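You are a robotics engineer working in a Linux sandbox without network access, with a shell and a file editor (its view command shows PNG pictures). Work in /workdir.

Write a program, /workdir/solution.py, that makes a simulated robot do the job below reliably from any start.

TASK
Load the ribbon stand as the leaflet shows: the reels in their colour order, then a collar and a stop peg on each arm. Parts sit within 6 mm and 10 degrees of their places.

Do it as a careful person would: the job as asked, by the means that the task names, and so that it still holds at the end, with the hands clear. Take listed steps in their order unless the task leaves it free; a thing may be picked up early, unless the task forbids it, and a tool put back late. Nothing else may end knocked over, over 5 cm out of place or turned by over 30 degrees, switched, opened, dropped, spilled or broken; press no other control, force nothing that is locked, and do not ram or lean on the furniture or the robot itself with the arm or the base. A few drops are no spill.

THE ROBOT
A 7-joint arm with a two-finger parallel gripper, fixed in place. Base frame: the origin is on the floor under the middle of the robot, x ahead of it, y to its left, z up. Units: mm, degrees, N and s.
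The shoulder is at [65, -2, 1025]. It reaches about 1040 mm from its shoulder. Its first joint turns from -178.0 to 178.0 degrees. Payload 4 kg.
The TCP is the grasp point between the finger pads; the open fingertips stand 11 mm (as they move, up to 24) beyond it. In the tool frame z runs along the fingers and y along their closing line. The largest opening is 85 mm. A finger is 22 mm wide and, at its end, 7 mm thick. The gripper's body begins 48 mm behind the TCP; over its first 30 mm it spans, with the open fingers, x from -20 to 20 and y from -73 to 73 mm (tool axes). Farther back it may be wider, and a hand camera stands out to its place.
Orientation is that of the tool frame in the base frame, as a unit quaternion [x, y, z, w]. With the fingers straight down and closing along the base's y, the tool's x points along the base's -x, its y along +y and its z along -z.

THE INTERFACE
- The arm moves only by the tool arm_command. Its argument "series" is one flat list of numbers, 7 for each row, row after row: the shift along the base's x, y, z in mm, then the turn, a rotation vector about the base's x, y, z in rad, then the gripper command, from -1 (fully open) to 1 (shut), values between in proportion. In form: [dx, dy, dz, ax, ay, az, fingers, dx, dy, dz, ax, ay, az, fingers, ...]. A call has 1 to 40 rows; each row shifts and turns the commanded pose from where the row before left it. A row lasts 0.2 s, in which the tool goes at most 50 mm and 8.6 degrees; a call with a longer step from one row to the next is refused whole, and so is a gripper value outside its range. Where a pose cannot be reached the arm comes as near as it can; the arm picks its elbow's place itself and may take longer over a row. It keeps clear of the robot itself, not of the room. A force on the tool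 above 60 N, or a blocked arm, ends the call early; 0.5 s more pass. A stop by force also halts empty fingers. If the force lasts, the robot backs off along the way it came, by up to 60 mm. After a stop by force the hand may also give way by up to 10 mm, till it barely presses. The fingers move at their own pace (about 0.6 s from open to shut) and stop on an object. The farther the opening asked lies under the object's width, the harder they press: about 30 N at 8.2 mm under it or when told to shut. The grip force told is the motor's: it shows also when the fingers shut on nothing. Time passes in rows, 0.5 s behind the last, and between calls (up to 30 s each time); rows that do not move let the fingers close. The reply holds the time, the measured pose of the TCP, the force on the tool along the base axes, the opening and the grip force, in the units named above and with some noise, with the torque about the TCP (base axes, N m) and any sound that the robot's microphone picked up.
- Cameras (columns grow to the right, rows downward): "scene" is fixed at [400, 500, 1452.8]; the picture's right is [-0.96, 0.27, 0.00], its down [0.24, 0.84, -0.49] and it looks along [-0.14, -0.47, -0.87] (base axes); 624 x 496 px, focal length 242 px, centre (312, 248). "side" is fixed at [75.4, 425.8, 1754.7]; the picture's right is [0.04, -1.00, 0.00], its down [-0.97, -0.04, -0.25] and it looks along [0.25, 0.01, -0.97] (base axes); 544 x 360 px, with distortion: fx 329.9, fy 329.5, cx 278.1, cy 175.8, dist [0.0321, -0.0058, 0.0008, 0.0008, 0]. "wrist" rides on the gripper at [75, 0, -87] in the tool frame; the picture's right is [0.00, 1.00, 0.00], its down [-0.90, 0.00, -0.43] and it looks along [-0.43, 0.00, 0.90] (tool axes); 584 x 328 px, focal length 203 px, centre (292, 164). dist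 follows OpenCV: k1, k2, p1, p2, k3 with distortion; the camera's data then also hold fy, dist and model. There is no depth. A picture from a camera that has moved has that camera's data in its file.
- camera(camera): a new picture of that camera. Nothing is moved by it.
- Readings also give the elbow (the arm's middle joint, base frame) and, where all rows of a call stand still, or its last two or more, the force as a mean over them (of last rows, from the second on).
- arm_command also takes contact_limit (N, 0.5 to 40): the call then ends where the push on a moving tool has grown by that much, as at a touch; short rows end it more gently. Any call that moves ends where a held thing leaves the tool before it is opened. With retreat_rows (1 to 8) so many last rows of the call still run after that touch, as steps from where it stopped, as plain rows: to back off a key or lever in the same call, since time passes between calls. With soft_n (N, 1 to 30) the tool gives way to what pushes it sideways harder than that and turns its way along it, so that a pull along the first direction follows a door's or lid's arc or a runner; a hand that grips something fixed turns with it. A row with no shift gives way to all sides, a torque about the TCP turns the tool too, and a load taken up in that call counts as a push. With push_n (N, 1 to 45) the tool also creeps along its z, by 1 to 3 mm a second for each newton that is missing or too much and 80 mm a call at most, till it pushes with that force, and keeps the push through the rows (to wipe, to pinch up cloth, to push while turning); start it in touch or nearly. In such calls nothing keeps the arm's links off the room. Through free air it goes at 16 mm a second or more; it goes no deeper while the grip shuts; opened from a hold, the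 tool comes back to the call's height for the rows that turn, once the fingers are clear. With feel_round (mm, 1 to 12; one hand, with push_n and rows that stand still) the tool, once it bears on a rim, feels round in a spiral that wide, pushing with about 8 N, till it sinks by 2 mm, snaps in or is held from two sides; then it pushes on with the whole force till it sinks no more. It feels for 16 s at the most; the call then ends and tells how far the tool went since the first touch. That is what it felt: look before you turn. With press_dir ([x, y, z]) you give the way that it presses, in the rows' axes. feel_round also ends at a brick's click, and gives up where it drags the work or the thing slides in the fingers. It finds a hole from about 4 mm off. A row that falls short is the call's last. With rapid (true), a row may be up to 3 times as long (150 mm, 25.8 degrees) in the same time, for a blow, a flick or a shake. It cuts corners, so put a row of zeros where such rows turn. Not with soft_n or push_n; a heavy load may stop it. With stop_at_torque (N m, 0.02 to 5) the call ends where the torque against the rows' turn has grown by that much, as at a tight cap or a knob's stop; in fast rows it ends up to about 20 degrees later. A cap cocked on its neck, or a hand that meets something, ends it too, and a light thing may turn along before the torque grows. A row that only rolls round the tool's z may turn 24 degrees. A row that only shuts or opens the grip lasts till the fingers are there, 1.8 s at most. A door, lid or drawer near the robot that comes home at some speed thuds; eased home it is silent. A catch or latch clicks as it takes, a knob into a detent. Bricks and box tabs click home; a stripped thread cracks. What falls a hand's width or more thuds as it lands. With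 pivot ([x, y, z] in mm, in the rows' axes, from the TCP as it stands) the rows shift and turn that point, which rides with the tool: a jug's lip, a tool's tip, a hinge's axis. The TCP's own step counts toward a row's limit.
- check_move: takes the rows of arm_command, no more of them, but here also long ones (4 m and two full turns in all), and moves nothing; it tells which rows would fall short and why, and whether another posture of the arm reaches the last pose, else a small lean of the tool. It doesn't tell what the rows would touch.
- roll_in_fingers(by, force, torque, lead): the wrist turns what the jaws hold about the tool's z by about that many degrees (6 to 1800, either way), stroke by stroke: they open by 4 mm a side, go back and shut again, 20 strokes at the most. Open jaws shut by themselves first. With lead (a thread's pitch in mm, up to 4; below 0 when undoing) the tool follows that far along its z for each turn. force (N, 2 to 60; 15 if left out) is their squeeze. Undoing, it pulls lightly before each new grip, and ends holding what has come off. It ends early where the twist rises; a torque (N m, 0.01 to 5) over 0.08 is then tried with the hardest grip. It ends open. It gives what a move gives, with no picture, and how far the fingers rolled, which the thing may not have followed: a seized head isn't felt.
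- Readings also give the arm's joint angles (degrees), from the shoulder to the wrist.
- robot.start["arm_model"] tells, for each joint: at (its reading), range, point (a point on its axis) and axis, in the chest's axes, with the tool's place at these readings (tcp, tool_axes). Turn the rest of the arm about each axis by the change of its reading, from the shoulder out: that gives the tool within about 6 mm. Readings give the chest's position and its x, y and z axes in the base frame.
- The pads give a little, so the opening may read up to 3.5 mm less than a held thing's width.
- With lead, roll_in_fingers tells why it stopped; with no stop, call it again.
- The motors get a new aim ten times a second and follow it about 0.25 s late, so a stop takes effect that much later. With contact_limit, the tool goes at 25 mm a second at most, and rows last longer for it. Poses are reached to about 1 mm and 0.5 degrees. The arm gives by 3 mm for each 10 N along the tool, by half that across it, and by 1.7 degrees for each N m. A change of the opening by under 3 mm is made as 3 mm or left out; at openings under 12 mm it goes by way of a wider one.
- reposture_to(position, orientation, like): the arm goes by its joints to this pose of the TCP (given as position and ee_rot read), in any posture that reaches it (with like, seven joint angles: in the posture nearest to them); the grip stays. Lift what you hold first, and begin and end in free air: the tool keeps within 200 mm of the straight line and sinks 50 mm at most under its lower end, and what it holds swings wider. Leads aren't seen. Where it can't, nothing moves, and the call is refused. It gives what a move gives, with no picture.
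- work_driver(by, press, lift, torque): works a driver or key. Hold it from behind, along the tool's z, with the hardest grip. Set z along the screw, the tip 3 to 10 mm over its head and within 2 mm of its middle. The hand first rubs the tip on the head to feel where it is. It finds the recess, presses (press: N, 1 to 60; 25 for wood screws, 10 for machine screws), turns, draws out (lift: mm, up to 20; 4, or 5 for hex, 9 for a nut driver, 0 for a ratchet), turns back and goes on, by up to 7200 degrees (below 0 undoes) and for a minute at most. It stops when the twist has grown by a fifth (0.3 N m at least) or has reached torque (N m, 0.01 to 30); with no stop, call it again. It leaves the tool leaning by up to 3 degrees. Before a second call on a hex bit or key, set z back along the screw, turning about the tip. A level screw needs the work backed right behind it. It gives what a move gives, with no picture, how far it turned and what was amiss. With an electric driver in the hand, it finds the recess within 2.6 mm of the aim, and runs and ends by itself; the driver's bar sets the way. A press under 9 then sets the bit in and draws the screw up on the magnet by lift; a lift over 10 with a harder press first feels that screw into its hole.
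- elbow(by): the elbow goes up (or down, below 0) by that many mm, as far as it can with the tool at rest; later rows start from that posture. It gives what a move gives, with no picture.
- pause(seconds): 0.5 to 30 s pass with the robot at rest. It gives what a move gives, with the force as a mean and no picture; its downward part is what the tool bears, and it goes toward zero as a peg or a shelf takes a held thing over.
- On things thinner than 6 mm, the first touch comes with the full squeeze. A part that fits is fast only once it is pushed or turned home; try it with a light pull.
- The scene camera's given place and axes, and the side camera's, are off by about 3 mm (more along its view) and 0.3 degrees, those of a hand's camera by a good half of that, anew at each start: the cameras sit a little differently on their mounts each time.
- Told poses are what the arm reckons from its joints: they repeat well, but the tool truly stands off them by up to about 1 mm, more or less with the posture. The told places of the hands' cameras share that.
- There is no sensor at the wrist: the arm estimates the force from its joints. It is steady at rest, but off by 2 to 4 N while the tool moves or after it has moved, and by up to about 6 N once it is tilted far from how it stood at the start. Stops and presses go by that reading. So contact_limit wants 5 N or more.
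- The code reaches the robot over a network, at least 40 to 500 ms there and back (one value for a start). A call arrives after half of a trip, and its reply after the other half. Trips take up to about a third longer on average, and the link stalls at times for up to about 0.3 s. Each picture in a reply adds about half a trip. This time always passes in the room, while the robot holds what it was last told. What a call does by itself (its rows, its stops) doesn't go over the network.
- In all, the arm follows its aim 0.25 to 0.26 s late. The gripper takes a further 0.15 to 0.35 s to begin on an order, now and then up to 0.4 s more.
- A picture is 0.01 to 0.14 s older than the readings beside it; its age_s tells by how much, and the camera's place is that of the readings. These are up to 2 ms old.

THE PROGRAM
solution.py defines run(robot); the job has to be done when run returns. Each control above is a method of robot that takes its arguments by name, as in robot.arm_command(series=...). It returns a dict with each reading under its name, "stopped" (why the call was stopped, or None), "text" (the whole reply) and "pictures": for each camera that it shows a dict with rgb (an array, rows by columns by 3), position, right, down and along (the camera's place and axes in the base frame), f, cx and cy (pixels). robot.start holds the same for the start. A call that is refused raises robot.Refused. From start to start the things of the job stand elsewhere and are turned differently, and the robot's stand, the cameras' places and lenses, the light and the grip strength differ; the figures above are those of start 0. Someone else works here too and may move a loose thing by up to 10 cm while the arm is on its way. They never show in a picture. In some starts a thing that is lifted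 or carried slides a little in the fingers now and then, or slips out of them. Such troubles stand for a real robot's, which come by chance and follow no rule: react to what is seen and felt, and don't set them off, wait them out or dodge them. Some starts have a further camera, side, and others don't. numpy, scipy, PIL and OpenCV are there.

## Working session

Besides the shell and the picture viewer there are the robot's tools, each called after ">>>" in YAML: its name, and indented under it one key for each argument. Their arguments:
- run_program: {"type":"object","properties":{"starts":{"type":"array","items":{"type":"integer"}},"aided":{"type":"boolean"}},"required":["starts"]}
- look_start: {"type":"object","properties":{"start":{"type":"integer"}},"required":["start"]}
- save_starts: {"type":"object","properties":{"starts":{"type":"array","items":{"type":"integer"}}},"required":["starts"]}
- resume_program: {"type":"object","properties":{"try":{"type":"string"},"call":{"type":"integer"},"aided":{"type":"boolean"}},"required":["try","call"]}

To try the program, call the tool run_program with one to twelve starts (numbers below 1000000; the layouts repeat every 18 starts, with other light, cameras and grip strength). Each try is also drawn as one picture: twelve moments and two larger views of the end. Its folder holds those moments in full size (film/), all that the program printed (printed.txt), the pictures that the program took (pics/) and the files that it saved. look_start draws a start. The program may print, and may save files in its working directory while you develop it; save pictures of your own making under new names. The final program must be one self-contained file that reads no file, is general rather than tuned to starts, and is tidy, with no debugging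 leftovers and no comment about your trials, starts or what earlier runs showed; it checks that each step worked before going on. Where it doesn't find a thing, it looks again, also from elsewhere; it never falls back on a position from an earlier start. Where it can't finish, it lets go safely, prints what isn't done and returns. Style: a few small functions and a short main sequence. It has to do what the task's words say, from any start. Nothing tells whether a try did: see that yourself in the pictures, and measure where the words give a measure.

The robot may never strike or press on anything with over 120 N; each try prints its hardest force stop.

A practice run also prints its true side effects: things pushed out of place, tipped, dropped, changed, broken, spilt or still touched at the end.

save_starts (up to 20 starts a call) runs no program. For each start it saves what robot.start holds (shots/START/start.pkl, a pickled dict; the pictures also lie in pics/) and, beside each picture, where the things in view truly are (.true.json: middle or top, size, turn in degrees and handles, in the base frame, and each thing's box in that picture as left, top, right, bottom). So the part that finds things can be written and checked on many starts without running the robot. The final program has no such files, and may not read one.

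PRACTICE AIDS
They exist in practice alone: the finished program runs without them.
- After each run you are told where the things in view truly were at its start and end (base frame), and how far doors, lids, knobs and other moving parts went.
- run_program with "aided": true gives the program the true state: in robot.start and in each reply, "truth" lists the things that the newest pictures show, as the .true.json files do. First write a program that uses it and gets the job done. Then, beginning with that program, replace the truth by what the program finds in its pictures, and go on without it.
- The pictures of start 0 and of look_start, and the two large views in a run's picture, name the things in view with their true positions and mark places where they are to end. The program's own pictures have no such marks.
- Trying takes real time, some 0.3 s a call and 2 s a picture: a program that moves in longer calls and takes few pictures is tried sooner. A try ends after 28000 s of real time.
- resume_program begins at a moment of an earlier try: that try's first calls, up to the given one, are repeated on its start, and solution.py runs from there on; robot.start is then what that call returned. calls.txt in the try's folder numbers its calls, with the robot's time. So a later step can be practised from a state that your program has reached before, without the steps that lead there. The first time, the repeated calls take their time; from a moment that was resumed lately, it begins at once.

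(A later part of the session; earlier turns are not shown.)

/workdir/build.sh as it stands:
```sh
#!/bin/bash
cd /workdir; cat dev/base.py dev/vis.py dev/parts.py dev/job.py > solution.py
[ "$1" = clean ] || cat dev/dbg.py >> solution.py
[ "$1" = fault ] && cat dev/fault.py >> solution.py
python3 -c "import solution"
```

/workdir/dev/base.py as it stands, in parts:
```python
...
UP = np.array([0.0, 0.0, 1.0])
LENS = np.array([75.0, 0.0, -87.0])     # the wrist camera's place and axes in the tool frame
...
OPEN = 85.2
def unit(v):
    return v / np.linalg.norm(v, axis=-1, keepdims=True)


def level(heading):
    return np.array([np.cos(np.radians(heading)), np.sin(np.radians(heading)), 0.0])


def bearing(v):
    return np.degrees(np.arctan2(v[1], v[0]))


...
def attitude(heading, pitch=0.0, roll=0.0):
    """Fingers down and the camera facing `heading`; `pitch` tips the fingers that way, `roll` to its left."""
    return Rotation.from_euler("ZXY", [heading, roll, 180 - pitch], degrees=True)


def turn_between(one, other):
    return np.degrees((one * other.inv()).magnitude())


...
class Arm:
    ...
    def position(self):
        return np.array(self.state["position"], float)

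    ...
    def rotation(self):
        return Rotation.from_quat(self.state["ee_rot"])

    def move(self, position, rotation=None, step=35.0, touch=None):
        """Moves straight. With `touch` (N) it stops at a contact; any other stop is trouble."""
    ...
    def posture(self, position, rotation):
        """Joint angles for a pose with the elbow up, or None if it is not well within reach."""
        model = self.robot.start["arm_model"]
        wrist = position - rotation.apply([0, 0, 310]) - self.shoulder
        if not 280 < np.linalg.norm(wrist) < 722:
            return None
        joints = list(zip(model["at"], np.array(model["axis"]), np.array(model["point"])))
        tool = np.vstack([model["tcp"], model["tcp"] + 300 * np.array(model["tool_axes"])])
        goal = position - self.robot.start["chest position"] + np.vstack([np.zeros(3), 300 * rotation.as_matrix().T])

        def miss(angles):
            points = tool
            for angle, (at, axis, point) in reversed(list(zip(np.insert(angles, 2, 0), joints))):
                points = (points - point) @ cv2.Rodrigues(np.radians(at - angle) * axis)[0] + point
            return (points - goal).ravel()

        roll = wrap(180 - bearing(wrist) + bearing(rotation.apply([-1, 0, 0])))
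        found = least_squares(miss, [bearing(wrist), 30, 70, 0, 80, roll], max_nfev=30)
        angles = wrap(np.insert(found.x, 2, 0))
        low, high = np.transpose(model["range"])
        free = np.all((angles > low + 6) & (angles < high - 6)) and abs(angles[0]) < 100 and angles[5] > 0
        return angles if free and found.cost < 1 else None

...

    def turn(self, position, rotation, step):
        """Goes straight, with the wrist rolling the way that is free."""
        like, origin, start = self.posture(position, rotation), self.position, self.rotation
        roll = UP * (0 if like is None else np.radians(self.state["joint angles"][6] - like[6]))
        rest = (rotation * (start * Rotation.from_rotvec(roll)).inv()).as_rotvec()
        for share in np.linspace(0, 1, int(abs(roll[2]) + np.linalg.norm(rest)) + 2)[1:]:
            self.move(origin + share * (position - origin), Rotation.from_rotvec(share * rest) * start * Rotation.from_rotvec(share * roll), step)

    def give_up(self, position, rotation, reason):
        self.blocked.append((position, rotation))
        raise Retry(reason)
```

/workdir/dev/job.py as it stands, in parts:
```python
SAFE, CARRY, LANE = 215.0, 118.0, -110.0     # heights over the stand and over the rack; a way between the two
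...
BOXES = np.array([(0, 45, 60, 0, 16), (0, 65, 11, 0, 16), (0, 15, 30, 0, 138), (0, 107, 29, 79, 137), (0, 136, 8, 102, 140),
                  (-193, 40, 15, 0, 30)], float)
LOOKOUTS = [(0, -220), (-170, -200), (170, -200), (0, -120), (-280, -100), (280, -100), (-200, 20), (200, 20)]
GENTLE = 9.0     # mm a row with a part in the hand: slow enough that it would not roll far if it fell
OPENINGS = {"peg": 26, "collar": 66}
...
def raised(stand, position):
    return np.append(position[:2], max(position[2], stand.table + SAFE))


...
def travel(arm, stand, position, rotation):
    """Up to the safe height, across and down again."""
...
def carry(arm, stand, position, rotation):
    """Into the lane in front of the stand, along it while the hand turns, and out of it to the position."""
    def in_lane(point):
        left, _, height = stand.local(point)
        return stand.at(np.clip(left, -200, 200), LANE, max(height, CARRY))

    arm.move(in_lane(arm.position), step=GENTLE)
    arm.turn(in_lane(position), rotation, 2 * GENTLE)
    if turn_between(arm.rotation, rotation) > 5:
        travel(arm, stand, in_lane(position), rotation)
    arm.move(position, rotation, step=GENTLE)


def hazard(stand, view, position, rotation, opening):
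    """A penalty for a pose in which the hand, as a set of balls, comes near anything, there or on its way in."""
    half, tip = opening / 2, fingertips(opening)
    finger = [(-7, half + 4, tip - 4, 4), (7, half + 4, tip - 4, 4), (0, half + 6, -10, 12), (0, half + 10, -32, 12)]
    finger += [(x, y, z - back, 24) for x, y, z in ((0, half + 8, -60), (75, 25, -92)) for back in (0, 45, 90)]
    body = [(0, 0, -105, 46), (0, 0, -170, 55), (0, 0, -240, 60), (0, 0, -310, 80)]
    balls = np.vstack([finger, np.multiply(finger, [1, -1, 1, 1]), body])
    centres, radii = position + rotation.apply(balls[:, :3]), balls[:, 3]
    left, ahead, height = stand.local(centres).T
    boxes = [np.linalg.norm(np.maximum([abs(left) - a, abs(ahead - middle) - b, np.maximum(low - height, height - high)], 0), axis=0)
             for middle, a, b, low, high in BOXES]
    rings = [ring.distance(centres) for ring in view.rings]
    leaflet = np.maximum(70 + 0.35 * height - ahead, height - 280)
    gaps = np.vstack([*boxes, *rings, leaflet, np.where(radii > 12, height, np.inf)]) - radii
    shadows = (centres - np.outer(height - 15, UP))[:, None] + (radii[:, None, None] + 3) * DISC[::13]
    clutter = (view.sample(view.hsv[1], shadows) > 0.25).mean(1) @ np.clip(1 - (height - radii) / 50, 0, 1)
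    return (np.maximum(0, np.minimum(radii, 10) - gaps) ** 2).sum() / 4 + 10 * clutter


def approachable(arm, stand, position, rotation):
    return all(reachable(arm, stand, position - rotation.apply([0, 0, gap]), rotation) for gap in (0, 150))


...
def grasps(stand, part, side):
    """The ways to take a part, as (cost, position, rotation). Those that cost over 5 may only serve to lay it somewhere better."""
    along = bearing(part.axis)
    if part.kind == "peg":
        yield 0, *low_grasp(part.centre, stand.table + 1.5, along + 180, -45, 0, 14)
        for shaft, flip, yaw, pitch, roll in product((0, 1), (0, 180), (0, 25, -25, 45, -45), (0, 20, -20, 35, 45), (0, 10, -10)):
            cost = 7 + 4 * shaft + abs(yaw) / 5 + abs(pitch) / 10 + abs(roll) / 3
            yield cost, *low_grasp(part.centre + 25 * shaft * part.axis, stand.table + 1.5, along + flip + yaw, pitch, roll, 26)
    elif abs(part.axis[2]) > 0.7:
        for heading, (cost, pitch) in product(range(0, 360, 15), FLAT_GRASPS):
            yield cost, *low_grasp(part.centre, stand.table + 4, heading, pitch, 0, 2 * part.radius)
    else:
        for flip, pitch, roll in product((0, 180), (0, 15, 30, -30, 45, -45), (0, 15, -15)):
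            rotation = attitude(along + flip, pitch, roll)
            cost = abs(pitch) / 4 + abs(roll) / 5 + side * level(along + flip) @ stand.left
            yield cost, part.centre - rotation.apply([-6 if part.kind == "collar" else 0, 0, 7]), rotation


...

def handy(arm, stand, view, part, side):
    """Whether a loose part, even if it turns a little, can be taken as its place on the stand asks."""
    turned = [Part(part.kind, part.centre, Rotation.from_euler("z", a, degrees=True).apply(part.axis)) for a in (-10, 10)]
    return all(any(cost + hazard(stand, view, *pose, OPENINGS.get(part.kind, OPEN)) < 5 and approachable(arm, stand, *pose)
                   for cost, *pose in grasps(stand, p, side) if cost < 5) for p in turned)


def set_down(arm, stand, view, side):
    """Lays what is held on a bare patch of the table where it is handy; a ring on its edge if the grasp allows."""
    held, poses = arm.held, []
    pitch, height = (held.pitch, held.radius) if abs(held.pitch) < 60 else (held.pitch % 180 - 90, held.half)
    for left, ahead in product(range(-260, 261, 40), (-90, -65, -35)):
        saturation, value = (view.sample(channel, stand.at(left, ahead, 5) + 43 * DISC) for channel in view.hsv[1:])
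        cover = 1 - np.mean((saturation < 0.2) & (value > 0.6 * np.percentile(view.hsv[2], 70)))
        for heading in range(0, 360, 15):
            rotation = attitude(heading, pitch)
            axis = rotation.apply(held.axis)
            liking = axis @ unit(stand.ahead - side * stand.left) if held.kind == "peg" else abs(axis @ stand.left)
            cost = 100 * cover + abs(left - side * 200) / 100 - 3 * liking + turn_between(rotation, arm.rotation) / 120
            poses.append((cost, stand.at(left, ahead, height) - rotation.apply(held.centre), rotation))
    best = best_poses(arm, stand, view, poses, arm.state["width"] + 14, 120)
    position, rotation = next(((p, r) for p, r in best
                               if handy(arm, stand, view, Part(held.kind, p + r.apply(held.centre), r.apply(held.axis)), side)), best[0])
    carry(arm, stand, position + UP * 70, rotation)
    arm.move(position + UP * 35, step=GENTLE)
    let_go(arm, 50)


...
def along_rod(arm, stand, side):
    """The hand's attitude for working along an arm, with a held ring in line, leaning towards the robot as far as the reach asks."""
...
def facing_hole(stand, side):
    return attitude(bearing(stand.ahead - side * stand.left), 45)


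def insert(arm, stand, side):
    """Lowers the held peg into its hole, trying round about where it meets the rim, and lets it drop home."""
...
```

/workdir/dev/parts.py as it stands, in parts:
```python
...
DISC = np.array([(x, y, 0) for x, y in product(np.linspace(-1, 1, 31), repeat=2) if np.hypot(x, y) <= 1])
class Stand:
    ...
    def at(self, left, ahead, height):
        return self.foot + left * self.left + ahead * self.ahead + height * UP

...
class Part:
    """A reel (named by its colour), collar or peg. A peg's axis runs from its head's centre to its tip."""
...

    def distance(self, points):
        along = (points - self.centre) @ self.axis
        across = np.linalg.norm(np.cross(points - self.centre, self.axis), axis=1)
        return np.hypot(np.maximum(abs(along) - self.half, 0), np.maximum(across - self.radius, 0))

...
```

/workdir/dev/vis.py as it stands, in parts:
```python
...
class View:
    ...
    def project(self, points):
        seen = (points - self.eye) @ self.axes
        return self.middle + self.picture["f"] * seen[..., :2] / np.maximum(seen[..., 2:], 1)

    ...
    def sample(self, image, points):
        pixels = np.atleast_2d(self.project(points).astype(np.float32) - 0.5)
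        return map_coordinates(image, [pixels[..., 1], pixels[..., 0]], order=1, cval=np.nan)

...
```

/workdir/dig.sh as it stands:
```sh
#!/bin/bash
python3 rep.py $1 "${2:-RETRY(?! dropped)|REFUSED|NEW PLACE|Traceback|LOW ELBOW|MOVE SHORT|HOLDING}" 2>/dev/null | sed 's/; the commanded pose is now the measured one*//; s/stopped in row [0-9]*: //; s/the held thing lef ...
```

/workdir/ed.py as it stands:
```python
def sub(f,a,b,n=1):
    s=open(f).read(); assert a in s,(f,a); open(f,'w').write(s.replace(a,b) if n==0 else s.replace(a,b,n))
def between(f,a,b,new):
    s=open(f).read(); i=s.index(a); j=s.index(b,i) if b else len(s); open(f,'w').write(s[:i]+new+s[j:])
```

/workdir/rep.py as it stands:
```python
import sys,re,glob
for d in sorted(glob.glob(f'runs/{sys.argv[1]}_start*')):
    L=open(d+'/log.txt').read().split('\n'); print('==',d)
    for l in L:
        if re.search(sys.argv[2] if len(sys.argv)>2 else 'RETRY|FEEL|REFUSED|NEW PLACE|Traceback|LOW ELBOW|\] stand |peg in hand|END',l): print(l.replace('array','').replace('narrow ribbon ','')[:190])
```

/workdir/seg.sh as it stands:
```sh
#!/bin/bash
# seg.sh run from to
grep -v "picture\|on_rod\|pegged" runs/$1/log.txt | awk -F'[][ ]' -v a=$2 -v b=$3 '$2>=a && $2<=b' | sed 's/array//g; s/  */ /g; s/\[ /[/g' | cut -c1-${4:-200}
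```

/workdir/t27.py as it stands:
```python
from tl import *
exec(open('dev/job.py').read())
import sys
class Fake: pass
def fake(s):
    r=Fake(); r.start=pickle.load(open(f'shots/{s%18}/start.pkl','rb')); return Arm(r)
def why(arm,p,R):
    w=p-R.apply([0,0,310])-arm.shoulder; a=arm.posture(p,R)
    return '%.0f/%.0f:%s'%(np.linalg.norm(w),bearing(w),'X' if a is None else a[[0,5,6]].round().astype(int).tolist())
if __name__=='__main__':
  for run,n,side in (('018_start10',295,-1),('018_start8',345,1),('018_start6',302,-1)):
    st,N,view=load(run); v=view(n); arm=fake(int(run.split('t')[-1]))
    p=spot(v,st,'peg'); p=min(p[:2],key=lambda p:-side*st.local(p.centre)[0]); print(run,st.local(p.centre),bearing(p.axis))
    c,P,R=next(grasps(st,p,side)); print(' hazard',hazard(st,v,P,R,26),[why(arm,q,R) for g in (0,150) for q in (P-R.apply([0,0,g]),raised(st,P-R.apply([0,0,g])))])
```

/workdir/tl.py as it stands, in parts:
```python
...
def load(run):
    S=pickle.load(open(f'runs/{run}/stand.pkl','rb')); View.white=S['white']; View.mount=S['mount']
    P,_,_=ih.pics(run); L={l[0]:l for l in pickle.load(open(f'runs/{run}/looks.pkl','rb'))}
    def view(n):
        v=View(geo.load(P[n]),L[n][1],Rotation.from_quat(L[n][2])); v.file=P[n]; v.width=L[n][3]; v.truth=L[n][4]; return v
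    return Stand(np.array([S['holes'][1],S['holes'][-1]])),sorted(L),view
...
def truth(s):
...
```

```bash
cd /workdir && ./dig.sh 021 'RETRY(?! dropped)|REFUSED|Traceback|LOW ELBOW|MOVE SHORT|HOLDING|END' 120
```

```text
== runs/021_start0
[83 133s] RETRY-DROP red [194.3 -50.8 118.9]
[103 171s] RETRY the red needs another grasp at [209.4 -87. 81.2] w 58.0
[208 370s] RETRY-DROP purple [-194.1 -79. 118.4]
[228 408s] RETRY the purple needs another grasp at [-155.6 -86. 118.5] w 58.4
[283 505s] RETRY-DROP green [111.8 -109.4 117.5]
[294 522s] REFUSED reposture_to it found no way there; nothing moved
[294 522s] RETRY it found no way there; nothing moved at [-169.9 -230.9 359.5] w 85.2
[309 551s] RETRY the green needs another grasp at [80.3 -112.7 117.7] w 58.0
[314 565s] MOVE SHORT [5.9 -7. 1.9] [28.1, 59.3, -48.2, 129.4, 175.4, 50.5, 175.4]
[315 566s] MOVE SHORT [21.3 -22.3 3.4] [28.4, 58.1, -47.9, 128.9, 175.0, 48.7, 176.0]
[315 566s] TRAVEL HOLDING [28.4, 58.1, -47.9, 128.9, 175.0, 48.7, 176.0]
[317 567s] REFUSED reposture_to it found no way there; nothing moved
[319 574s] MOVE SHORT [-69.2 69.8 26.7] [18.3, 44.1, -54.3, 128.0, 176.3, 32.1, 174.1]
[320 575s] MOVE SHORT [-153.8 153.7 58.8] [18.5, 43.8, -54.0, 128.3, 176.3, 32.4, 174.3]
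[321 576s] MOVE SHORT [-238. 238.1 90.8] [18.2, 43.8, -54.1, 128.4, 176.5, 32.4, 174.2]
[321 576s] TRAVEL HOLDING [18.2, 43.8, -54.1, 128.4, 176.5, 32.4, 174.2]
[323 577s] REFUSED reposture_to it found no way there; nothing moved
[325 584s] MOVE SHORT [-113.9 113.4 47.8] [17.5, 41.9, -54.1, 128.2, 176.1, 30.4, 174.2]
[326 585s] MOVE SHORT [-229.7 229.7 95.7] [17.6, 41.4, -53.6, 128.0, 175.8, 29.6, 174.4]
[326 585s] TRAVEL HOLDING [17.6, 41.4, -53.6, 128.0, 175.8, 29.6, 174.4]
[327 585s] REFUSED reposture_to it found no way there; nothing moved
[337 607s] RETRY no green in sight at [0.1 -151.4 359.4] w 84.8
[342 615s] RETRY no green in sight at [-280.1 -131. 359.3] w 84.8
[347 624s] RETRY no green in sight at [279.8 -131.4 359.8] w 84.8
[352 634s] RETRY no green in sight at [-200.2 -10.9 359.2] w 84.8
[357 642s] RETRY no green in sight at [199.5 -11. 359.8] w 84.8
[362 650s] RETRY no green in sight at [0.3 -251.3 359.5] w 84.8
[367 658s] RETRY no green in sight at [-170.1 -231.5 359.7] w 84.8
[372 666s] RETRY no green in sight at [170. -231.2 359.4] w 84.8
[377 674s] RETRY no green in sight at [0.2 -151.4 359.9] w 84.8
[382 681s] RETRY no green in sight at [-279.9 -131.4 359. ] w 84.8
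[387 691s] RETRY no green in sight at [279.8 -130.7 359.4] w 84.8
[392 700s] RETRY no green in sight at [-199.9 -11.1 359.4] w 84.8
[397 708s] RETRY no green in sight at [200.1 -10.9 359.2] w 84.8
[402 716s] RETRY no green in sight at [0.2 -251.4 359.6] w 84.8
[407 724s] RETRY no green in sight at [-169.8 -231.3 359.6] w 84.8
[412 732s] RETRY no green in sight at [170.3 -231.1 359.2] w 84.8
[417 740s] RETRY no green in sight at [0.2 -150.8 359.7] w 84.8
[418 742s] END cpu 66
== runs/021_start10
[83 138s] RETRY-DROP red [194.6 -58.8 117.7]
[103 175s] RETRY the red needs another grasp at [200.6 -111.3 81.4] w 58.0
[293 539s] RETRY-DROP collar [-77. -109.9 118.2]
[313 581s] RETRY the collar needs another grasp at [-106.9 -115.6 118.8] w 40.4
[321 598s] LOW ELBOW [431.9, 186.9, 1086.1] [27.9, 82.4, -61.4, 68.4, 13.2, 28.2, 72.7]
[322 600s] LOW ELBOW [435.1, 190.0, 1054.2] [28.1, 86.8, -61.6, 66.9, 14.2, 27.1, 75.6]
[323 603s] LOW ELBOW [434.0, 190.0, 1055.0] [28.2, 86.7, -61.5, 66.9, 14.2, 27.3, 75.4]
[324 604s] LOW ELBOW [434.0, 190.0, 1055.0] [28.2, 86.7, -61.5, 66.9, 14.2, 27.3, 75.4]
[325 606s] LOW ELBOW [450.0, 146.0, 1085.0] [21.7, 82.6, -62.4, 72.9, 13.9, 28.9, 75.3]
[326 607s] LOW ELBOW [450.0, 146.0, 1085.0] [21.7, 82.6, -62.4, 72.8, 13.9, 29.0, 75.3]
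[340 640s] RETRY the collar needs another grasp at [260.7 -60.9 117.1] w 39.6
[410 777s] RETRY the peg needs another grasp at [-225.4 -223.5 115.7] w 14.0
[436 829s] RETRY the peg needs another grasp at [-210.6 -40.1 115.3] w 13.6
[462 875s] RETRY the peg needs another grasp at [-260. -63.7 115. ] w 14.0
[487 920s] RETRY the peg needs another grasp at [-179.8 -64.1 102.2] w 14.0
[572 1078s] END cpu 71
== runs/021_start17
[83 154s] RETRY-DROP red [45.6 -110.1 118.5]
[103 194s] RETRY the red needs another grasp at [12.4 -118.5 118.3] w 62.4
[107 206s] MOVE SHORT [24.9 -25. 0.1] [108.8, 65.5, 57.2, 140.2, -175.1, 61.6, 49.1]
[108 207s] MOVE SHORT [51.5 -51.5 -0.2] [108.7, 65.5, 57.2, 140.2, -175.1, 61.6, 49.1]
[109 208s] MOVE SHORT [78. -77.9 -0.2] [108.7, 65.5, 57.2, 140.2, -175.1, 61.6, 49.1]
[109 208s] TRAVEL HOLDING [108.7, 65.5, 57.2, 140.2, -175.1, 61.6, 49.1]
[111 209s] REFUSED reposture_to it found no way there; nothing moved
[289 580s] RETRY-DROP collar [39.2 -110.4 117.9]
[308 620s] RETRY the fingers missed the collar at [-80. -96.3 27. ] w 0.0
[331 672s] RETRY the collar needs another grasp at [-159.3 -86.5 117.4] w 40.0
[335 685s] MOVE SHORT [32.8 -31.3 0.2] [108.6, 68.4, 62.9, 139.6, -174.7, 51.4, 27.2]
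[336 686s] MOVE SHORT [84. -82. 0.3] [108.5, 68.4, 62.8, 139.6, -174.7, 51.5, 27.2]
[337 687s] MOVE SHORT [135.1 -132.6 0.3] [108.5, 68.4, 62.8, 139.6, -174.7, 51.5, 27.2]
[337 687s] TRAVEL HOLDING [108.5, 68.4, 62.8, 139.6, -174.7, 51.5, 27.2]
[407 843s] RETRY the peg needs another grasp at [-124.9 -231.8 117.9] w 13.6
[464 956s] RETRY the fingers met something at [-7.1 -164.3 54.4] w 26.4
[478 985s] RETRY the fingers met something at [-7.5 -169.5 54.5] w 26.4
[496 1024s] RETRY the fingers met something at [-3.7 -169.5 54.3] w 26.4
[510 1050s] RETRY the fingers met something at [-29.9 -153.5 46.6] w 26.4
[524 1079s] RETRY the fingers met something at [-7.6 -168.2 54.5] w 26.4
[538 1108s] RETRY the fingers met something at [-29.9 -164.3 54.5] w 26.4
[544 1124s] RETRY no peg in sight at [-200. -11.2 359. ] w 50.0
[549 1134s] RETRY no peg in sight at [200.3 -11.5 359.9] w 50.0
[562 1161s] RETRY the fingers met something at [5.9 -154.4 50. ] w 26.0
[582 1204s] RETRY the fingers met something at [-8.9 -158.2 54.6] w 26.4
[601 1240s] RETRY the fingers met something at [-30.6 -162.6 54.3] w 26.4
[615 1269s] RETRY the fingers met something at [-45. -161. 54.] w 26.4
[629 1298s] RETRY the fingers met something at [-9.9 -160.6 54.4] w 26.4
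[643 1331s] RETRY the fingers met something at [-15. -160.2 52.2] w 26.4
[649 1346s] RETRY no peg in sight at [-200.3 -11. 359.7] w 50.4
[654 1356s] RETRY no peg in sight at [200. -11.1 359.2] w 50.4
[673 1387s] RETRY the fingers met something at [-22.8 -162.5 52. ] w 26.4
[696 1432s] RETRY the fingers met something at [-16. -162.4 52.2] w 26.4
[711 1462s] RETRY the fingers met something at [6.1 -153.2 50.3] w 26.4
[725 1492s] RETRY the fingers met something at [-51.5 -176. 53. ] w 26.4
[726 1494s] END cpu 79
== runs/021_start6
[60 92s] RETRY-DROP blue [-193.2 -96.3 118.1]
[81 135s] RETRY the blue needs another grasp at [-157. -101.3 118.5] w 58.9
[105 185s] RETRY the blue needs another grasp at [-227.6 -34.7 117.7] w 58.0
[162 296s] RETRY-DROP red [194.1 -15.4 119. ]
[183 333s] RETRY the red needs another grasp at [220.2 -53.1 81.7] w 58.4
[268 497s] RETRY-DROP yellow [-17.3 -109.8 118.5]
[289 537s] RETRY the yellow needs another grasp at [-58.1 -107.2 118.3] w 59.6
[319 602s] RETRY the yellow needs another grasp at [224.6 -68.4 118.2] w 58.0
[378 718s] RETRY-DROP purple [-194.5 -15.5 119.1]
[399 757s] RETRY the purple needs another grasp at [-183.3 -74.6 81.7] w 58.4
[478 902s] RETRY-DROP collar [66.7 -109.1 118.4]
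[502 950s] RETRY the collar needs another grasp at [174.4 -100.3 118.2] w 40.5
[531 1016s] RETRY the collar needs another grasp at [-186.3 -66.1 117.8] w 40.0
[625 1202s] RETRY the peg needs another grasp at [-55.1 -122.8 117.6] w 5.5
[686 1321s] RETRY the peg needs another grasp at [121.2 -74.9 100.6] w 6.0
[721 1393s] RETRY SLIP at [100.8 -109.6 170.4] w 0.0
[739 1424s] RETRY the peg needs another grasp at [71.8 -90.3 116.3] w 14.0
[774 1496s] RETRY-DROP peg [130.2 -11.6 178.5]
[798 1557s] END cpu 101
```

```bash
cd /workdir && grep "NEW PLACE" runs/021_start17/log.txt | cut -c1-120; ./seg.sh 021_start17 450 480 190; ./seg.sh 021_start17 284 312 190
```

```text
[92 171s]    NEW PLACE narrow ribbon reel [  13.5 -114.6   19.4] 170.0 166
[92 171s]    NEW PLACE stop peg [ -11.3 -111.2    6.4] 35.0 87
[125 242s]    NEW PLACE narrow ribbon reel [251.4 -34.9  28.4] 26.0 90
[125 242s]    NEW PLACE stop peg [ -12.7 -108.4    6.4] 35.0 90
[298 597s]    NEW PLACE wooden collar [-77.9 -90.4   6.4] -65.0 180
[298 597s]    NEW PLACE stop peg [  -6.1 -165.6    6.4] 50.0 90
[315 636s]    NEW PLACE wooden collar [-158.5  -79.5    6.4] -64.0 180
[350 722s]    NEW PLACE wooden collar [218.1 -34.4  19.4] 75.0 90
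[419 869s]    NEW PLACE stop peg [-218.1  -52.9    6.4] -30.0 90
[450 924s] arm_command STOP stopped in row 16: touch [-0.4, 1.0, 2.2] w 0.0
[450 929s] guarded: short by [-0.1 0.2 5.7]
[452 932s] OVERLOOK 0
[455 937s] rings [] 0
[456 940s] spot peg eye 471 [-19. -164.2 7. ] ax 130/0 m0.83 err [0.1 0.3 0.6] | [31.4 9.1 7. ] ax 100/0 m1.86 err [50.4 173.7 0.6]
[459 948s] spot peg eye 223 
[461 950s] spot peg eye 149 
[462 952s] close_in (([1.9, -160.1, 29.2]), ([85., 10., 160.]))
[464 953s] arm_command STOP stopped in row 11: touch [-0.7, -0.3, 1.3] w 26.4
[464 956s] guarded: short by [-10.6 -4.9 29.3]
[464 956s] RETRY the fingers met something at [-7.1 -164.3 54.4] w 26.4
[464 956s] release at [-7.1 -164.3 54.4] [-0.7, -0.3, 1.3]
[466 960s] OVERLOOK 1
[469 969s] rings [] 0
[470 972s] spot peg eye 471 [-19.1 -165.1 7. ] ax 130/0 m0.58 err [-0.1 -0.5 0.6]
[473 977s] spot peg eye 275 [-18.4 -168.4 7. ] ax 130/0 m0.44 err [0.6 -3.8 0.6]
[475 979s] spot peg eye 201 [-18.4 -169.1 7. ] ax 130/0 m0.49 err [0.7 -4.5 0.6] | [21.6 -174.6 7. ] ax -20/0 m1.32 err [40.6 -10. 0.6] | [0.6 -21.4 7. ] ax 80/0 m1.78 err [19.6 143.2 0.6] |
[476 981s] close_in (([2.5, -164.9, 29.2]), ([-95., -10., -160.]))
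[478 982s] arm_command STOP stopped in row 11: touch [0.4, 1.1, 1.1] w 26.4
[478 985s] guarded: short by [-11.6 -5.3 29.4]
[478 985s] RETRY the fingers met something at [-7.5 -169.5 54.5] w 26.4
[478 985s] release at [-7.5 -169.5 54.5] [0.4, 1.1, 1.1]
[480 989s] OVERLOOK 2
[285 570s] picked collar [-5.1 -0. 6.7] [1. 0. 0.] w 39.6
[285 570s] carry to [39.3 -110. 118. ] z [0. 25.9 -96.6] x [100. -0. 0.]
[289 580s] RETRY-DROP collar [39.2 -110.4 117.9]
[292 586s] RETRY dropped at [39. -110.6 118.6] w 0.0
[292 586s] release at [39. -110.6 118.6] [0.2, 0.9, -0.8]
[295 590s] OVERLOOK 1
[298 597s] NEW PLACE wooden collar [-77.9 -90.4 6.4] -65.0 180
[298 597s] NEW PLACE stop peg [-6.1 -165.6 6.4] 50.0 90
[298 597s] rings [('collar', -76, -89, 7)] 1
[299 601s] spot collar eye 471 [-75.7 -89.2 7. ] ax 0/1 m0.56 err [2.2 1.1 0.6]
[302 609s] spot collar eye 250 [-74.5 -88.8 7. ] ax 0/1 m0.39 err [3.3 1.5 0.6]
[304 611s] spot collar eye 192 [-75.4 -90.5 7. ] ax 0/1 m0.63 err [2.5 -0.1 0.6] | [30.4 -8.3 22. ] ax 3/0 m1.42 err [108.2 82.1 15.6]
[305 614s] close_in (([-79.1, -97.1, 27.1]), ([-105., 0., -135.]))
[307 618s] guarded: short by [-0.6 0.8 0.1]
[308 620s] RETRY the fingers missed the collar at [-80. -96.3 27. ] w 0.0
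[308 620s] release at [-80. -96.3 27. ] [-0.9, 0.4, 0.8]
[311 625s] OVERLOOK 2
```

```bash
cd /workdir && cat > show.py <<'EOF'
# show.py run n1 n2 ... : wrist pictures side by side
from tl import *
st,N,view=load(sys.argv[1]); ims=[]
for a in sys.argv[2:]:
    n=max(k for k in N if k<=int(a)); im=cv2.imread(view(n).file); cv2.putText(im,str(n),(4,16),0,0.6,(0,255,255)); ims.append(im)
if len(ims)%2: ims.append(ims[0]*0)
cv2.imwrite('v/a.png',np.vstack([np.hstack(ims[i:i+2]) for i in range(0,len(ims),2)]))
EOF
python3 show.py 021_start17 454 461 300 303
```

```text
(no output)
```

View /workdir/v/a.png

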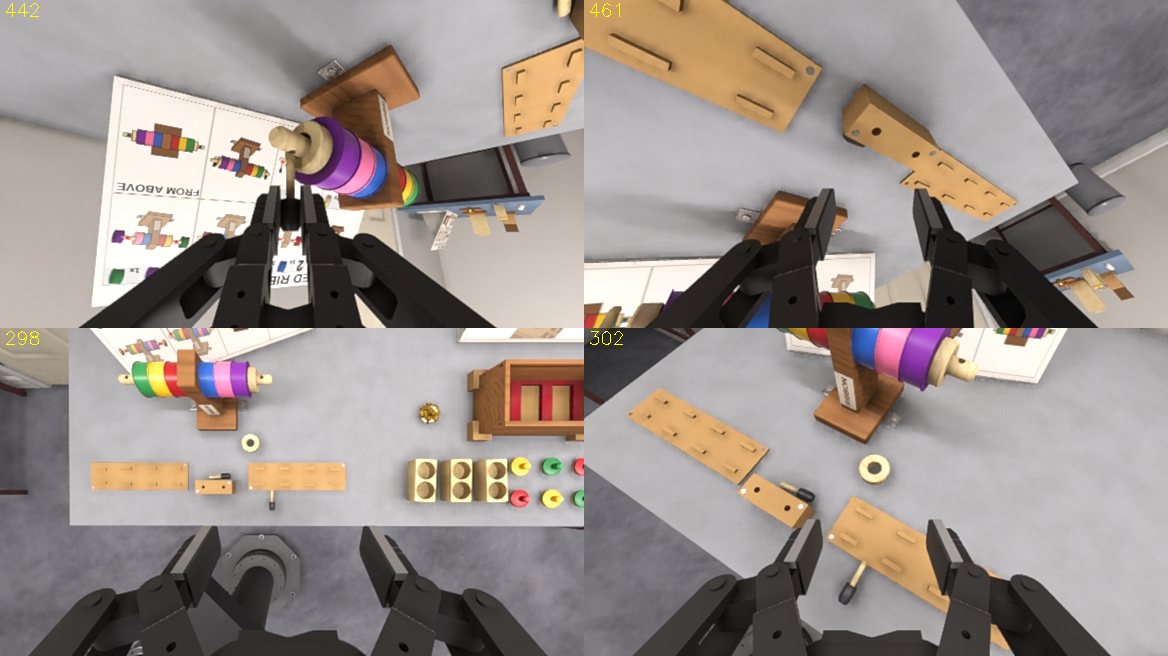

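```bash
cd /workdir && cat > t36.py <<'EOF'
from t27 import *
arm=fake(0); print(np.array(arm.robot.start['arm_model']['range']).tolist())
out={}
for s in range(18):
    T,st=truth(s); arm=fake(s)
    def add(k,p,r):
        a=arm.posture(p,r); out.setdefault(k,[]).append([np.nan]*2 if a is None else [abs(a[4]),a[5]])
    for side in (1,-1):
        r=along_rod(arm,st,side)
        for l in (20,220):
            for h in (CARRY,SAFE): add('rod',st.at(side*l,0,h),r)
        for l in (-200,0,200): add('rod lane',st.at(l,LANE,CARRY),r)
        r=facing_hole(st,side)
        for h in (140,SAFE): add('hole',st.at(side*118,0,h),r)
        add('hole lane',st.at(side*118,LANE,160),r)
    for i,l in enumerate(LOOKOUTS):
        r=attitude(bearing(-st.ahead),-25); add('look%d'%i,st.at(*l,470)-r.apply(LENS),r)
    for p in T:
        if p.kind=='peg':
            c,P,R=next(grasps(st,p,1))
            for g in (0,150): add('peg',P-R.apply([0,0,g]),R)
        else:
            for hd in (135,-45):
                for g in (0,180): add('ring',p.centre+UP*g,attitude(hd))
for k,v in out.items():
    v=np.array(v); print(k,len(v),'none',np.isnan(v[:,0]).sum(),'|j5|',np.nanpercentile(v[:,0],[0,50,90,100]).round(),'j6',np.nanpercentile(v[:,1],[0,10,50,100]).round())
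EOF
python3 t36.py
```

```text
[[-175.0, 175.0], [-126.0, 126.0], [-175.0, 175.0], [2.0, 145.0], [-175.0, 175.0], [-117.0, 117.0], [-175.0, 175.0]]
rod 144 none 0 |j5| [ 0.  4.  8. 14.] j6 [29. 41. 54. 78.]
rod lane 108 none 0 |j5| [ 1.  8. 14. 21.] j6 [19. 24. 34. 51.]
hole 72 none 0 |j5| [46. 55. 62. 73.] j6 [45. 48. 56. 73.]
hole lane 36 none 0 |j5| [53. 62. 68. 73.] j6 [45. 46. 52. 61.]
look0 18 none 0 |j5| [ 2.  5.  9. 12.] j6 [51. 51. 52. 58.]
look1 18 none 0 |j5| [ 7. 15. 19. 23.] j6 [52. 53. 56. 63.]
look2 18 none 0 |j5| [ 9. 15. 19. 21.] j6 [53. 53. 57. 61.]
look3 18 none 0 |j5| [1. 3. 7. 8.] j6 [51. 52. 53. 57.]
look4 18 none 0 |j5| [11. 16. 19. 21.] j6 [57. 59. 63. 70.]
look5 18 none 0 |j5| [13. 16. 19. 21.] j6 [57. 59. 63. 77.]
look6 18 none 0 |j5| [ 5. 10. 12. 16.] j6 [57. 60. 67. 76.]
look7 18 none 1 |j5| [ 6.  9. 13. 14.] j6 [55. 59. 66. 78.]
ring 576 none 0 |j5| [0. 0. 0. 0.] j6 [23. 36. 56. 89.]
peg 72 none 47 |j5| [ 16.  48.  83. 124.] j6 [ 34.  41.  62. 106.]
```

```bash
cd /workdir && python3 - <<'EOF'
from ed import *
B='dev/base.py'; J='dev/job.py'
sub(B,"and abs(angles[0]) < 100 and angles[5] > 0","and max(abs(angles[[0, 4]])) < 100 and angles[5] > 14")
sub(B,'"""Joint angles for a pose with the elbow up, or None if it is not well within reach."""','"""Joint angles for a pose with the elbow up and the wrist bent, or None if it is not well within reach."""')
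between(B,'    def turn(self','    def give_up','''    def turn(self, position, rotation, step):
        """Goes straight, with the wrist rolling the way that is free, if all that way is well within reach. Tells whether it did."""
        like, origin, start = self.posture(position, rotation), self.position, self.rotation
        if like is None:
            return False
        roll = UP * np.radians(self.state["joint angles"][6] - like[6])
        rest = (rotation * (start * Rotation.from_rotvec(roll)).inv()).as_rotvec()
        stages = int(abs(roll[2]) + np.linalg.norm(rest)) + 1
        way = [(origin + share * (position - origin), Rotation.from_rotvec(share * rest) * start * Rotation.from_rotvec(share * roll))
               for share in np.linspace(0, 1, 3 * stages + 1)]
        if any(self.posture(*pose) is None for pose in way):
            return False
        for pose in way[3::3]:
            self.move(*pose, step)
        return turn_between(self.rotation, rotation) < 5

''')
between(J,'''    arm.turn(in_lane(position)''','def hazard','''    if arm.turn(in_lane(position), rotation, 2 * GENTLE):
        arm.move(position, rotation, step=GENTLE)
    else:
        travel(arm, stand, position, rotation)


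''')
sub(J,'"""Into the lane in front of the stand, along it while the hand turns, and out of it to the position."""','"""Into the lane in front of the stand, along it while the hand turns, and out to the position; else over the top."""')
sub(J,"stand.table + 4, heading, pitch, 0, 2 * part.radius)","stand.table + 2.5, heading, pitch, 0, 2 * part.radius)")
sub(J,"(-193, 40, 15, 0, 30)","(-189, 40, 16, 0, 30)")
EOF
python3 - <<'EOF'
import sys; sys.path.insert(0,'/workdir')
import os; os.chdir('/workdir')
from tl import *
st,N,view=load('021_start17'); v=view(298)
im=cv2.resize(np.clip(v.rgb,0,255).astype(np.uint8)[120:190,170:260],None,fx=10,fy=10,interpolation=cv2.INTER_CUBIC)
for l,a in product((-40,40),(-173,-205)):
    p=(v.project(st.at(l,a,30))-[170,120])*10; cv2.circle(im,tuple(p.astype(int).tolist()),5,(255,0,0),-1)
cv2.imwrite('v/a.png',im[...,::-1])
EOF
./build.sh fault; ./seg.sh 021_start10 340 520 170 | grep -v "spot\|guarded\|STOP\|release\|rings\|OVERLOOK\|shutting\|insert"
```

```text
[340 640s] picked collar [-6.5 -0. 6.8] [0.9 -0. 0.5] w 39.6
[340 640s] RETRY the collar needs another grasp at [260.7 -60.9 117.1] w 39.6
[340 640s] SET DOWN
[340 640s] carry to [181.9 -63.9 99.1] z [43.3 25. -86.6] x [75. 43.3 50. ]
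[352 666s] NEW PLACE wooden collar [179.5 -65.6 19.6] -165.0 90
[359 681s] close_in (([187.7, -64.4, 28.8]), ([-75.1, 15. , 180. ]))
[363 689s] picked collar [-6.2 -0. 6.9] [1. -0. 0.] w 40.0
[363 689s] carry to [194.2 -2.9 116.3] z [0.1 42.3 -90.6] x [100. -0.1 0.1]
[367 695s] in hand collar [-8.1 -0. 9.5] pitch -0.2 was [-6.2 -0. 6.9] true (([-7.5, 1. , 9.1]), 90) w 40.0
[404 768s] close_in (([-225.6, -222.9, 25. ]), ([170., 0., 180.]))
[410 777s] picked peg [-0.8 -0. 16.8] [-1. -0. -0.] w 14.0
[410 777s] RETRY the peg needs another grasp at [-225.4 -223.5 115.7] w 14.0
[410 777s] SET DOWN
[410 777s] carry to [-140.7 -90.4 93.9] z [-0.2 -0.1 -100. ] x [-86.6 -50. 0.2]
[423 807s] NEW PLACE stop peg [-128.8 -81.3 6.6] 16.0 90
[430 819s] close_in (([-209.7, -41.7, 26.1]), ([-180., 0., -160.]))
[436 829s] picked peg [-7.9 0. 17.9] [-0.9 0. -0.3] w 13.6
[436 829s] RETRY the peg needs another grasp at [-210.6 -40.1 115.3] w 13.6
[436 829s] SET DOWN
[436 829s] carry to [-261.2 -65. 96.5] z [-34.5 -0. -93.9] x [-93.9 -0. 34.5]
[449 855s] NEW PLACE stop peg [-246.2 -64.4 6.6] 45.0 90
[456 865s] close_in (([-258.8, -63.8, 26.1]), ([140., 0., -160.]))
[462 875s] picked peg [-7.5 0. 17.9] [-0.9 0. -0.3] w 14.0
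[462 875s] RETRY the peg needs another grasp at [-260. -63.7 115. ] w 14.0
[462 875s] SET DOWN
[462 875s] carry to [-180.8 -64.8 96.4] z [-33.4 8.9 -93.8] x [-90.7 24.2 34.6]
[474 900s] NEW PLACE stop peg [-167.7 -67.9 6.6] 61.0 90
[481 910s] close_in (([-180.1, -64.3, 25. ]), ([150., 0., 180.]))
[487 920s] picked peg [-0.2 0. 17.1] [-1. -0. -0.] w 14.0
[487 920s] RETRY the peg needs another grasp at [-179.8 -64.1 102.2] w 14.0
[487 920s] SET DOWN
[487 920s] carry to [-260.1 -90.1 94.1] z [-0.3 -0.3 -100. ] x [-70.7 -70.7 0.4]
[500 950s] NEW PLACE stop peg [-249.7 -80.6 6.6] 0.0 90
[507 963s] close_in (([-265.9, -96.3, 26.2]), ([-90., 0., -135.]))
[513 972s] picked peg [-8.5 0. 16.5] [0.7 -0. 0.7] w 14.0
[513 972s] carry to [-130.6 -12.6 179.5] z [50. 50. -70.7] x [-50. -50. -70.7]
```

View /workdir/v/a.png

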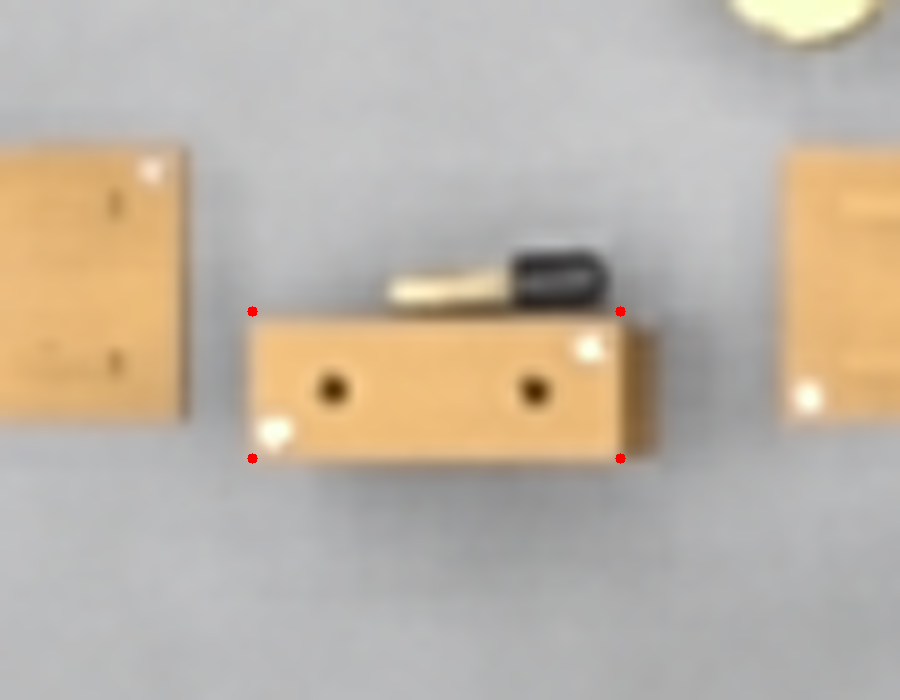

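```bash
cd /workdir && cat > t37.py <<'EOF'
from t27 import *
st,N,view=load('021_start10'); arm=fake(10); v=view(max(k for k in N if k<=424)); side=-1
for ax in (45,60,75,90,105,120,135):
    o=[]
    for left,ahead in ((-140,-90),(-180,-65),(-220,-35),(-220,-90),(-260,-90)):
        p=Part('peg',st.at(left,ahead,7),level(ax)); c,P,R=next(grasps(st,p,side))
        o.append('%4.1f %s %d'%(hazard(st,v,P,R,26),why(arm,raised(st,P-R.apply([0,0,150])),R),handy(arm,st,v,p,side)))
    print(ax,' | '.join(o))
held=Part('peg',np.array([-7.9,0,17.9]),unit(np.array([-0.94,0,-0.34]))); print(held.pitch)
for left,ahead in ((-140,-90),(-180,-65),(-220,-35),(-220,-90),(-260,-90)):
    saturation, value = (v.sample(channel, st.at(left, ahead, 5) + 43 * DISC) for channel in v.hsv[1:])
    cover = 1 - np.mean((saturation < 0.2) & (value > 0.6 * np.percentile(v.hsv[2], 70)))
    o=[]
    for hd in (45,60,75,90,105,120):
        R=attitude(hd,held.pitch); P=st.at(left,ahead,7)-R.apply(held.centre)
        o.append('%4.1f %d'%(hazard(st,v,P,R,28),approachable(arm,st,P,R)))
    print(left,ahead,'cover %.2f'%cover,o)
EOF
python3 t37.py
```

```text
45  2.2 346/35:X 0 |  1.1 376/29:X 0 |  0.2 415/24:[24, 15, 114] 0 |  1.8 367/21:X 0 |  1.4 384/15:[15, 21, 121] 0
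60  1.8 379/21:[21, 27, 121] 0 |  2.3 417/17:[17, 29, 114] 0 |  0.1 460/14:[14, 32, 106] 0 |  1.8 416/10:[10, 34, 115] 0 |  1.5 439/6:[6, 37, 113] 0
75  1.7 443/13:[13, 42, 115] 0 |  1.4 484/10:[10, 46, 111] 0 |  0.1 530/8:[8, 49, 106] 1 |  1.8 489/4:[4, 50, 113] 0 |  1.6 514/1:[1, 53, 112] 1
90  1.4 522/9:[9, 58, 114] 1 |  1.7 565/7:[7, 63, 110] 1 |  0.0 612/6:[6, 67, 106] 1 |  1.5 571/3:[2, 66, 113] 1 |  1.2 598/-0:[0, 71, 111] 1
105  1.0 607/9:[9, 75, 114] 1 |  0.2 650/7:[7, 81, 110] 1 |  0.0 697/6:[6, 89, 103] 0 |  1.0 656/3:[3, 85, 112] 1 |  0.6 683/1:[1, 90, 110] 0
120  0.3 690/11:[11, 95, 112] 0 |  0.2 733/9:X 0 |  0.0 780/8:X 0 |  0.3 737/6:X 0 |  0.0 763/3:X 0
135  0.1 768/14:X 0 |  0.1 809/12:X 0 |  0.0 856/11:X 0 |  0.0 811/9:X 0 |  0.0 835/7:X 0
-19.885165113855436
-140 -90 cover 0.07 ['112.7 0', '171.5 0', '178.5 0', '118.0 0', '52.2 0', ' 5.6 0']
-180 -65 cover 0.07 ['12.6 0', '72.6 0', '139.6 0', '157.0 0', '118.5 0', '47.0 0']
-220 -35 cover 0.06 [' 0.6 0', ' 0.3 0', ' 0.2 0', ' 0.4 0', '12.0 0', '20.1 0']
-220 -90 cover 0.02 [' 0.0 0', ' 0.0 0', ' 0.0 0', ' 0.0 0', ' 0.0 0', ' 0.0 1']
-260 -90 cover 0.01 [' 0.0 0', ' 0.0 0', ' 0.0 0', ' 0.0 0', ' 0.0 0', ' 0.0 1']
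```

```bash
cd /workdir && python3 - <<'EOF'
from ed import *
J='dev/job.py'
between(J,'def handy(','def set_down','''def handy(arm, stand, view, part, side, limit):
    """Whether a loose part, even if it turns a little, has a grasp that costs less than the limit."""
    turned = [Part(part.kind, part.centre, Rotation.from_euler("z", a, degrees=True).apply(part.axis)) for a in (-10, 10)]
    return all(any(cost + hazard(stand, view, *pose, OPENINGS.get(part.kind, OPEN)) < limit and approachable(arm, stand, *pose)
                   for cost, *pose in grasps(stand, p, side) if cost < limit) for p in turned)


''')
between(J,'    position, rotation = next(((p, r) for p, r in best','    carry(arm, stand, position + UP * 70','''    position, rotation = next(((p, r) for limit in (5, 9) for p, r in best
                               if handy(arm, stand, view, held.placed(p, r), side, limit)), best[0])
''')
sub(J,'abs(left - side * 200) / 100','abs(left - side * 180) / 50')
sub('dev/parts.py','''    def distance(self, points):''','''    def placed(self, position, rotation):
        """A held part as it lies when the hand has that pose."""
        return Part(self.kind, position + rotation.apply(self.centre), rotation.apply(self.axis))

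    def distance(self, points):''')
EOF
./build.sh && cp -r dev dev_022
```

```text
(no output)
```

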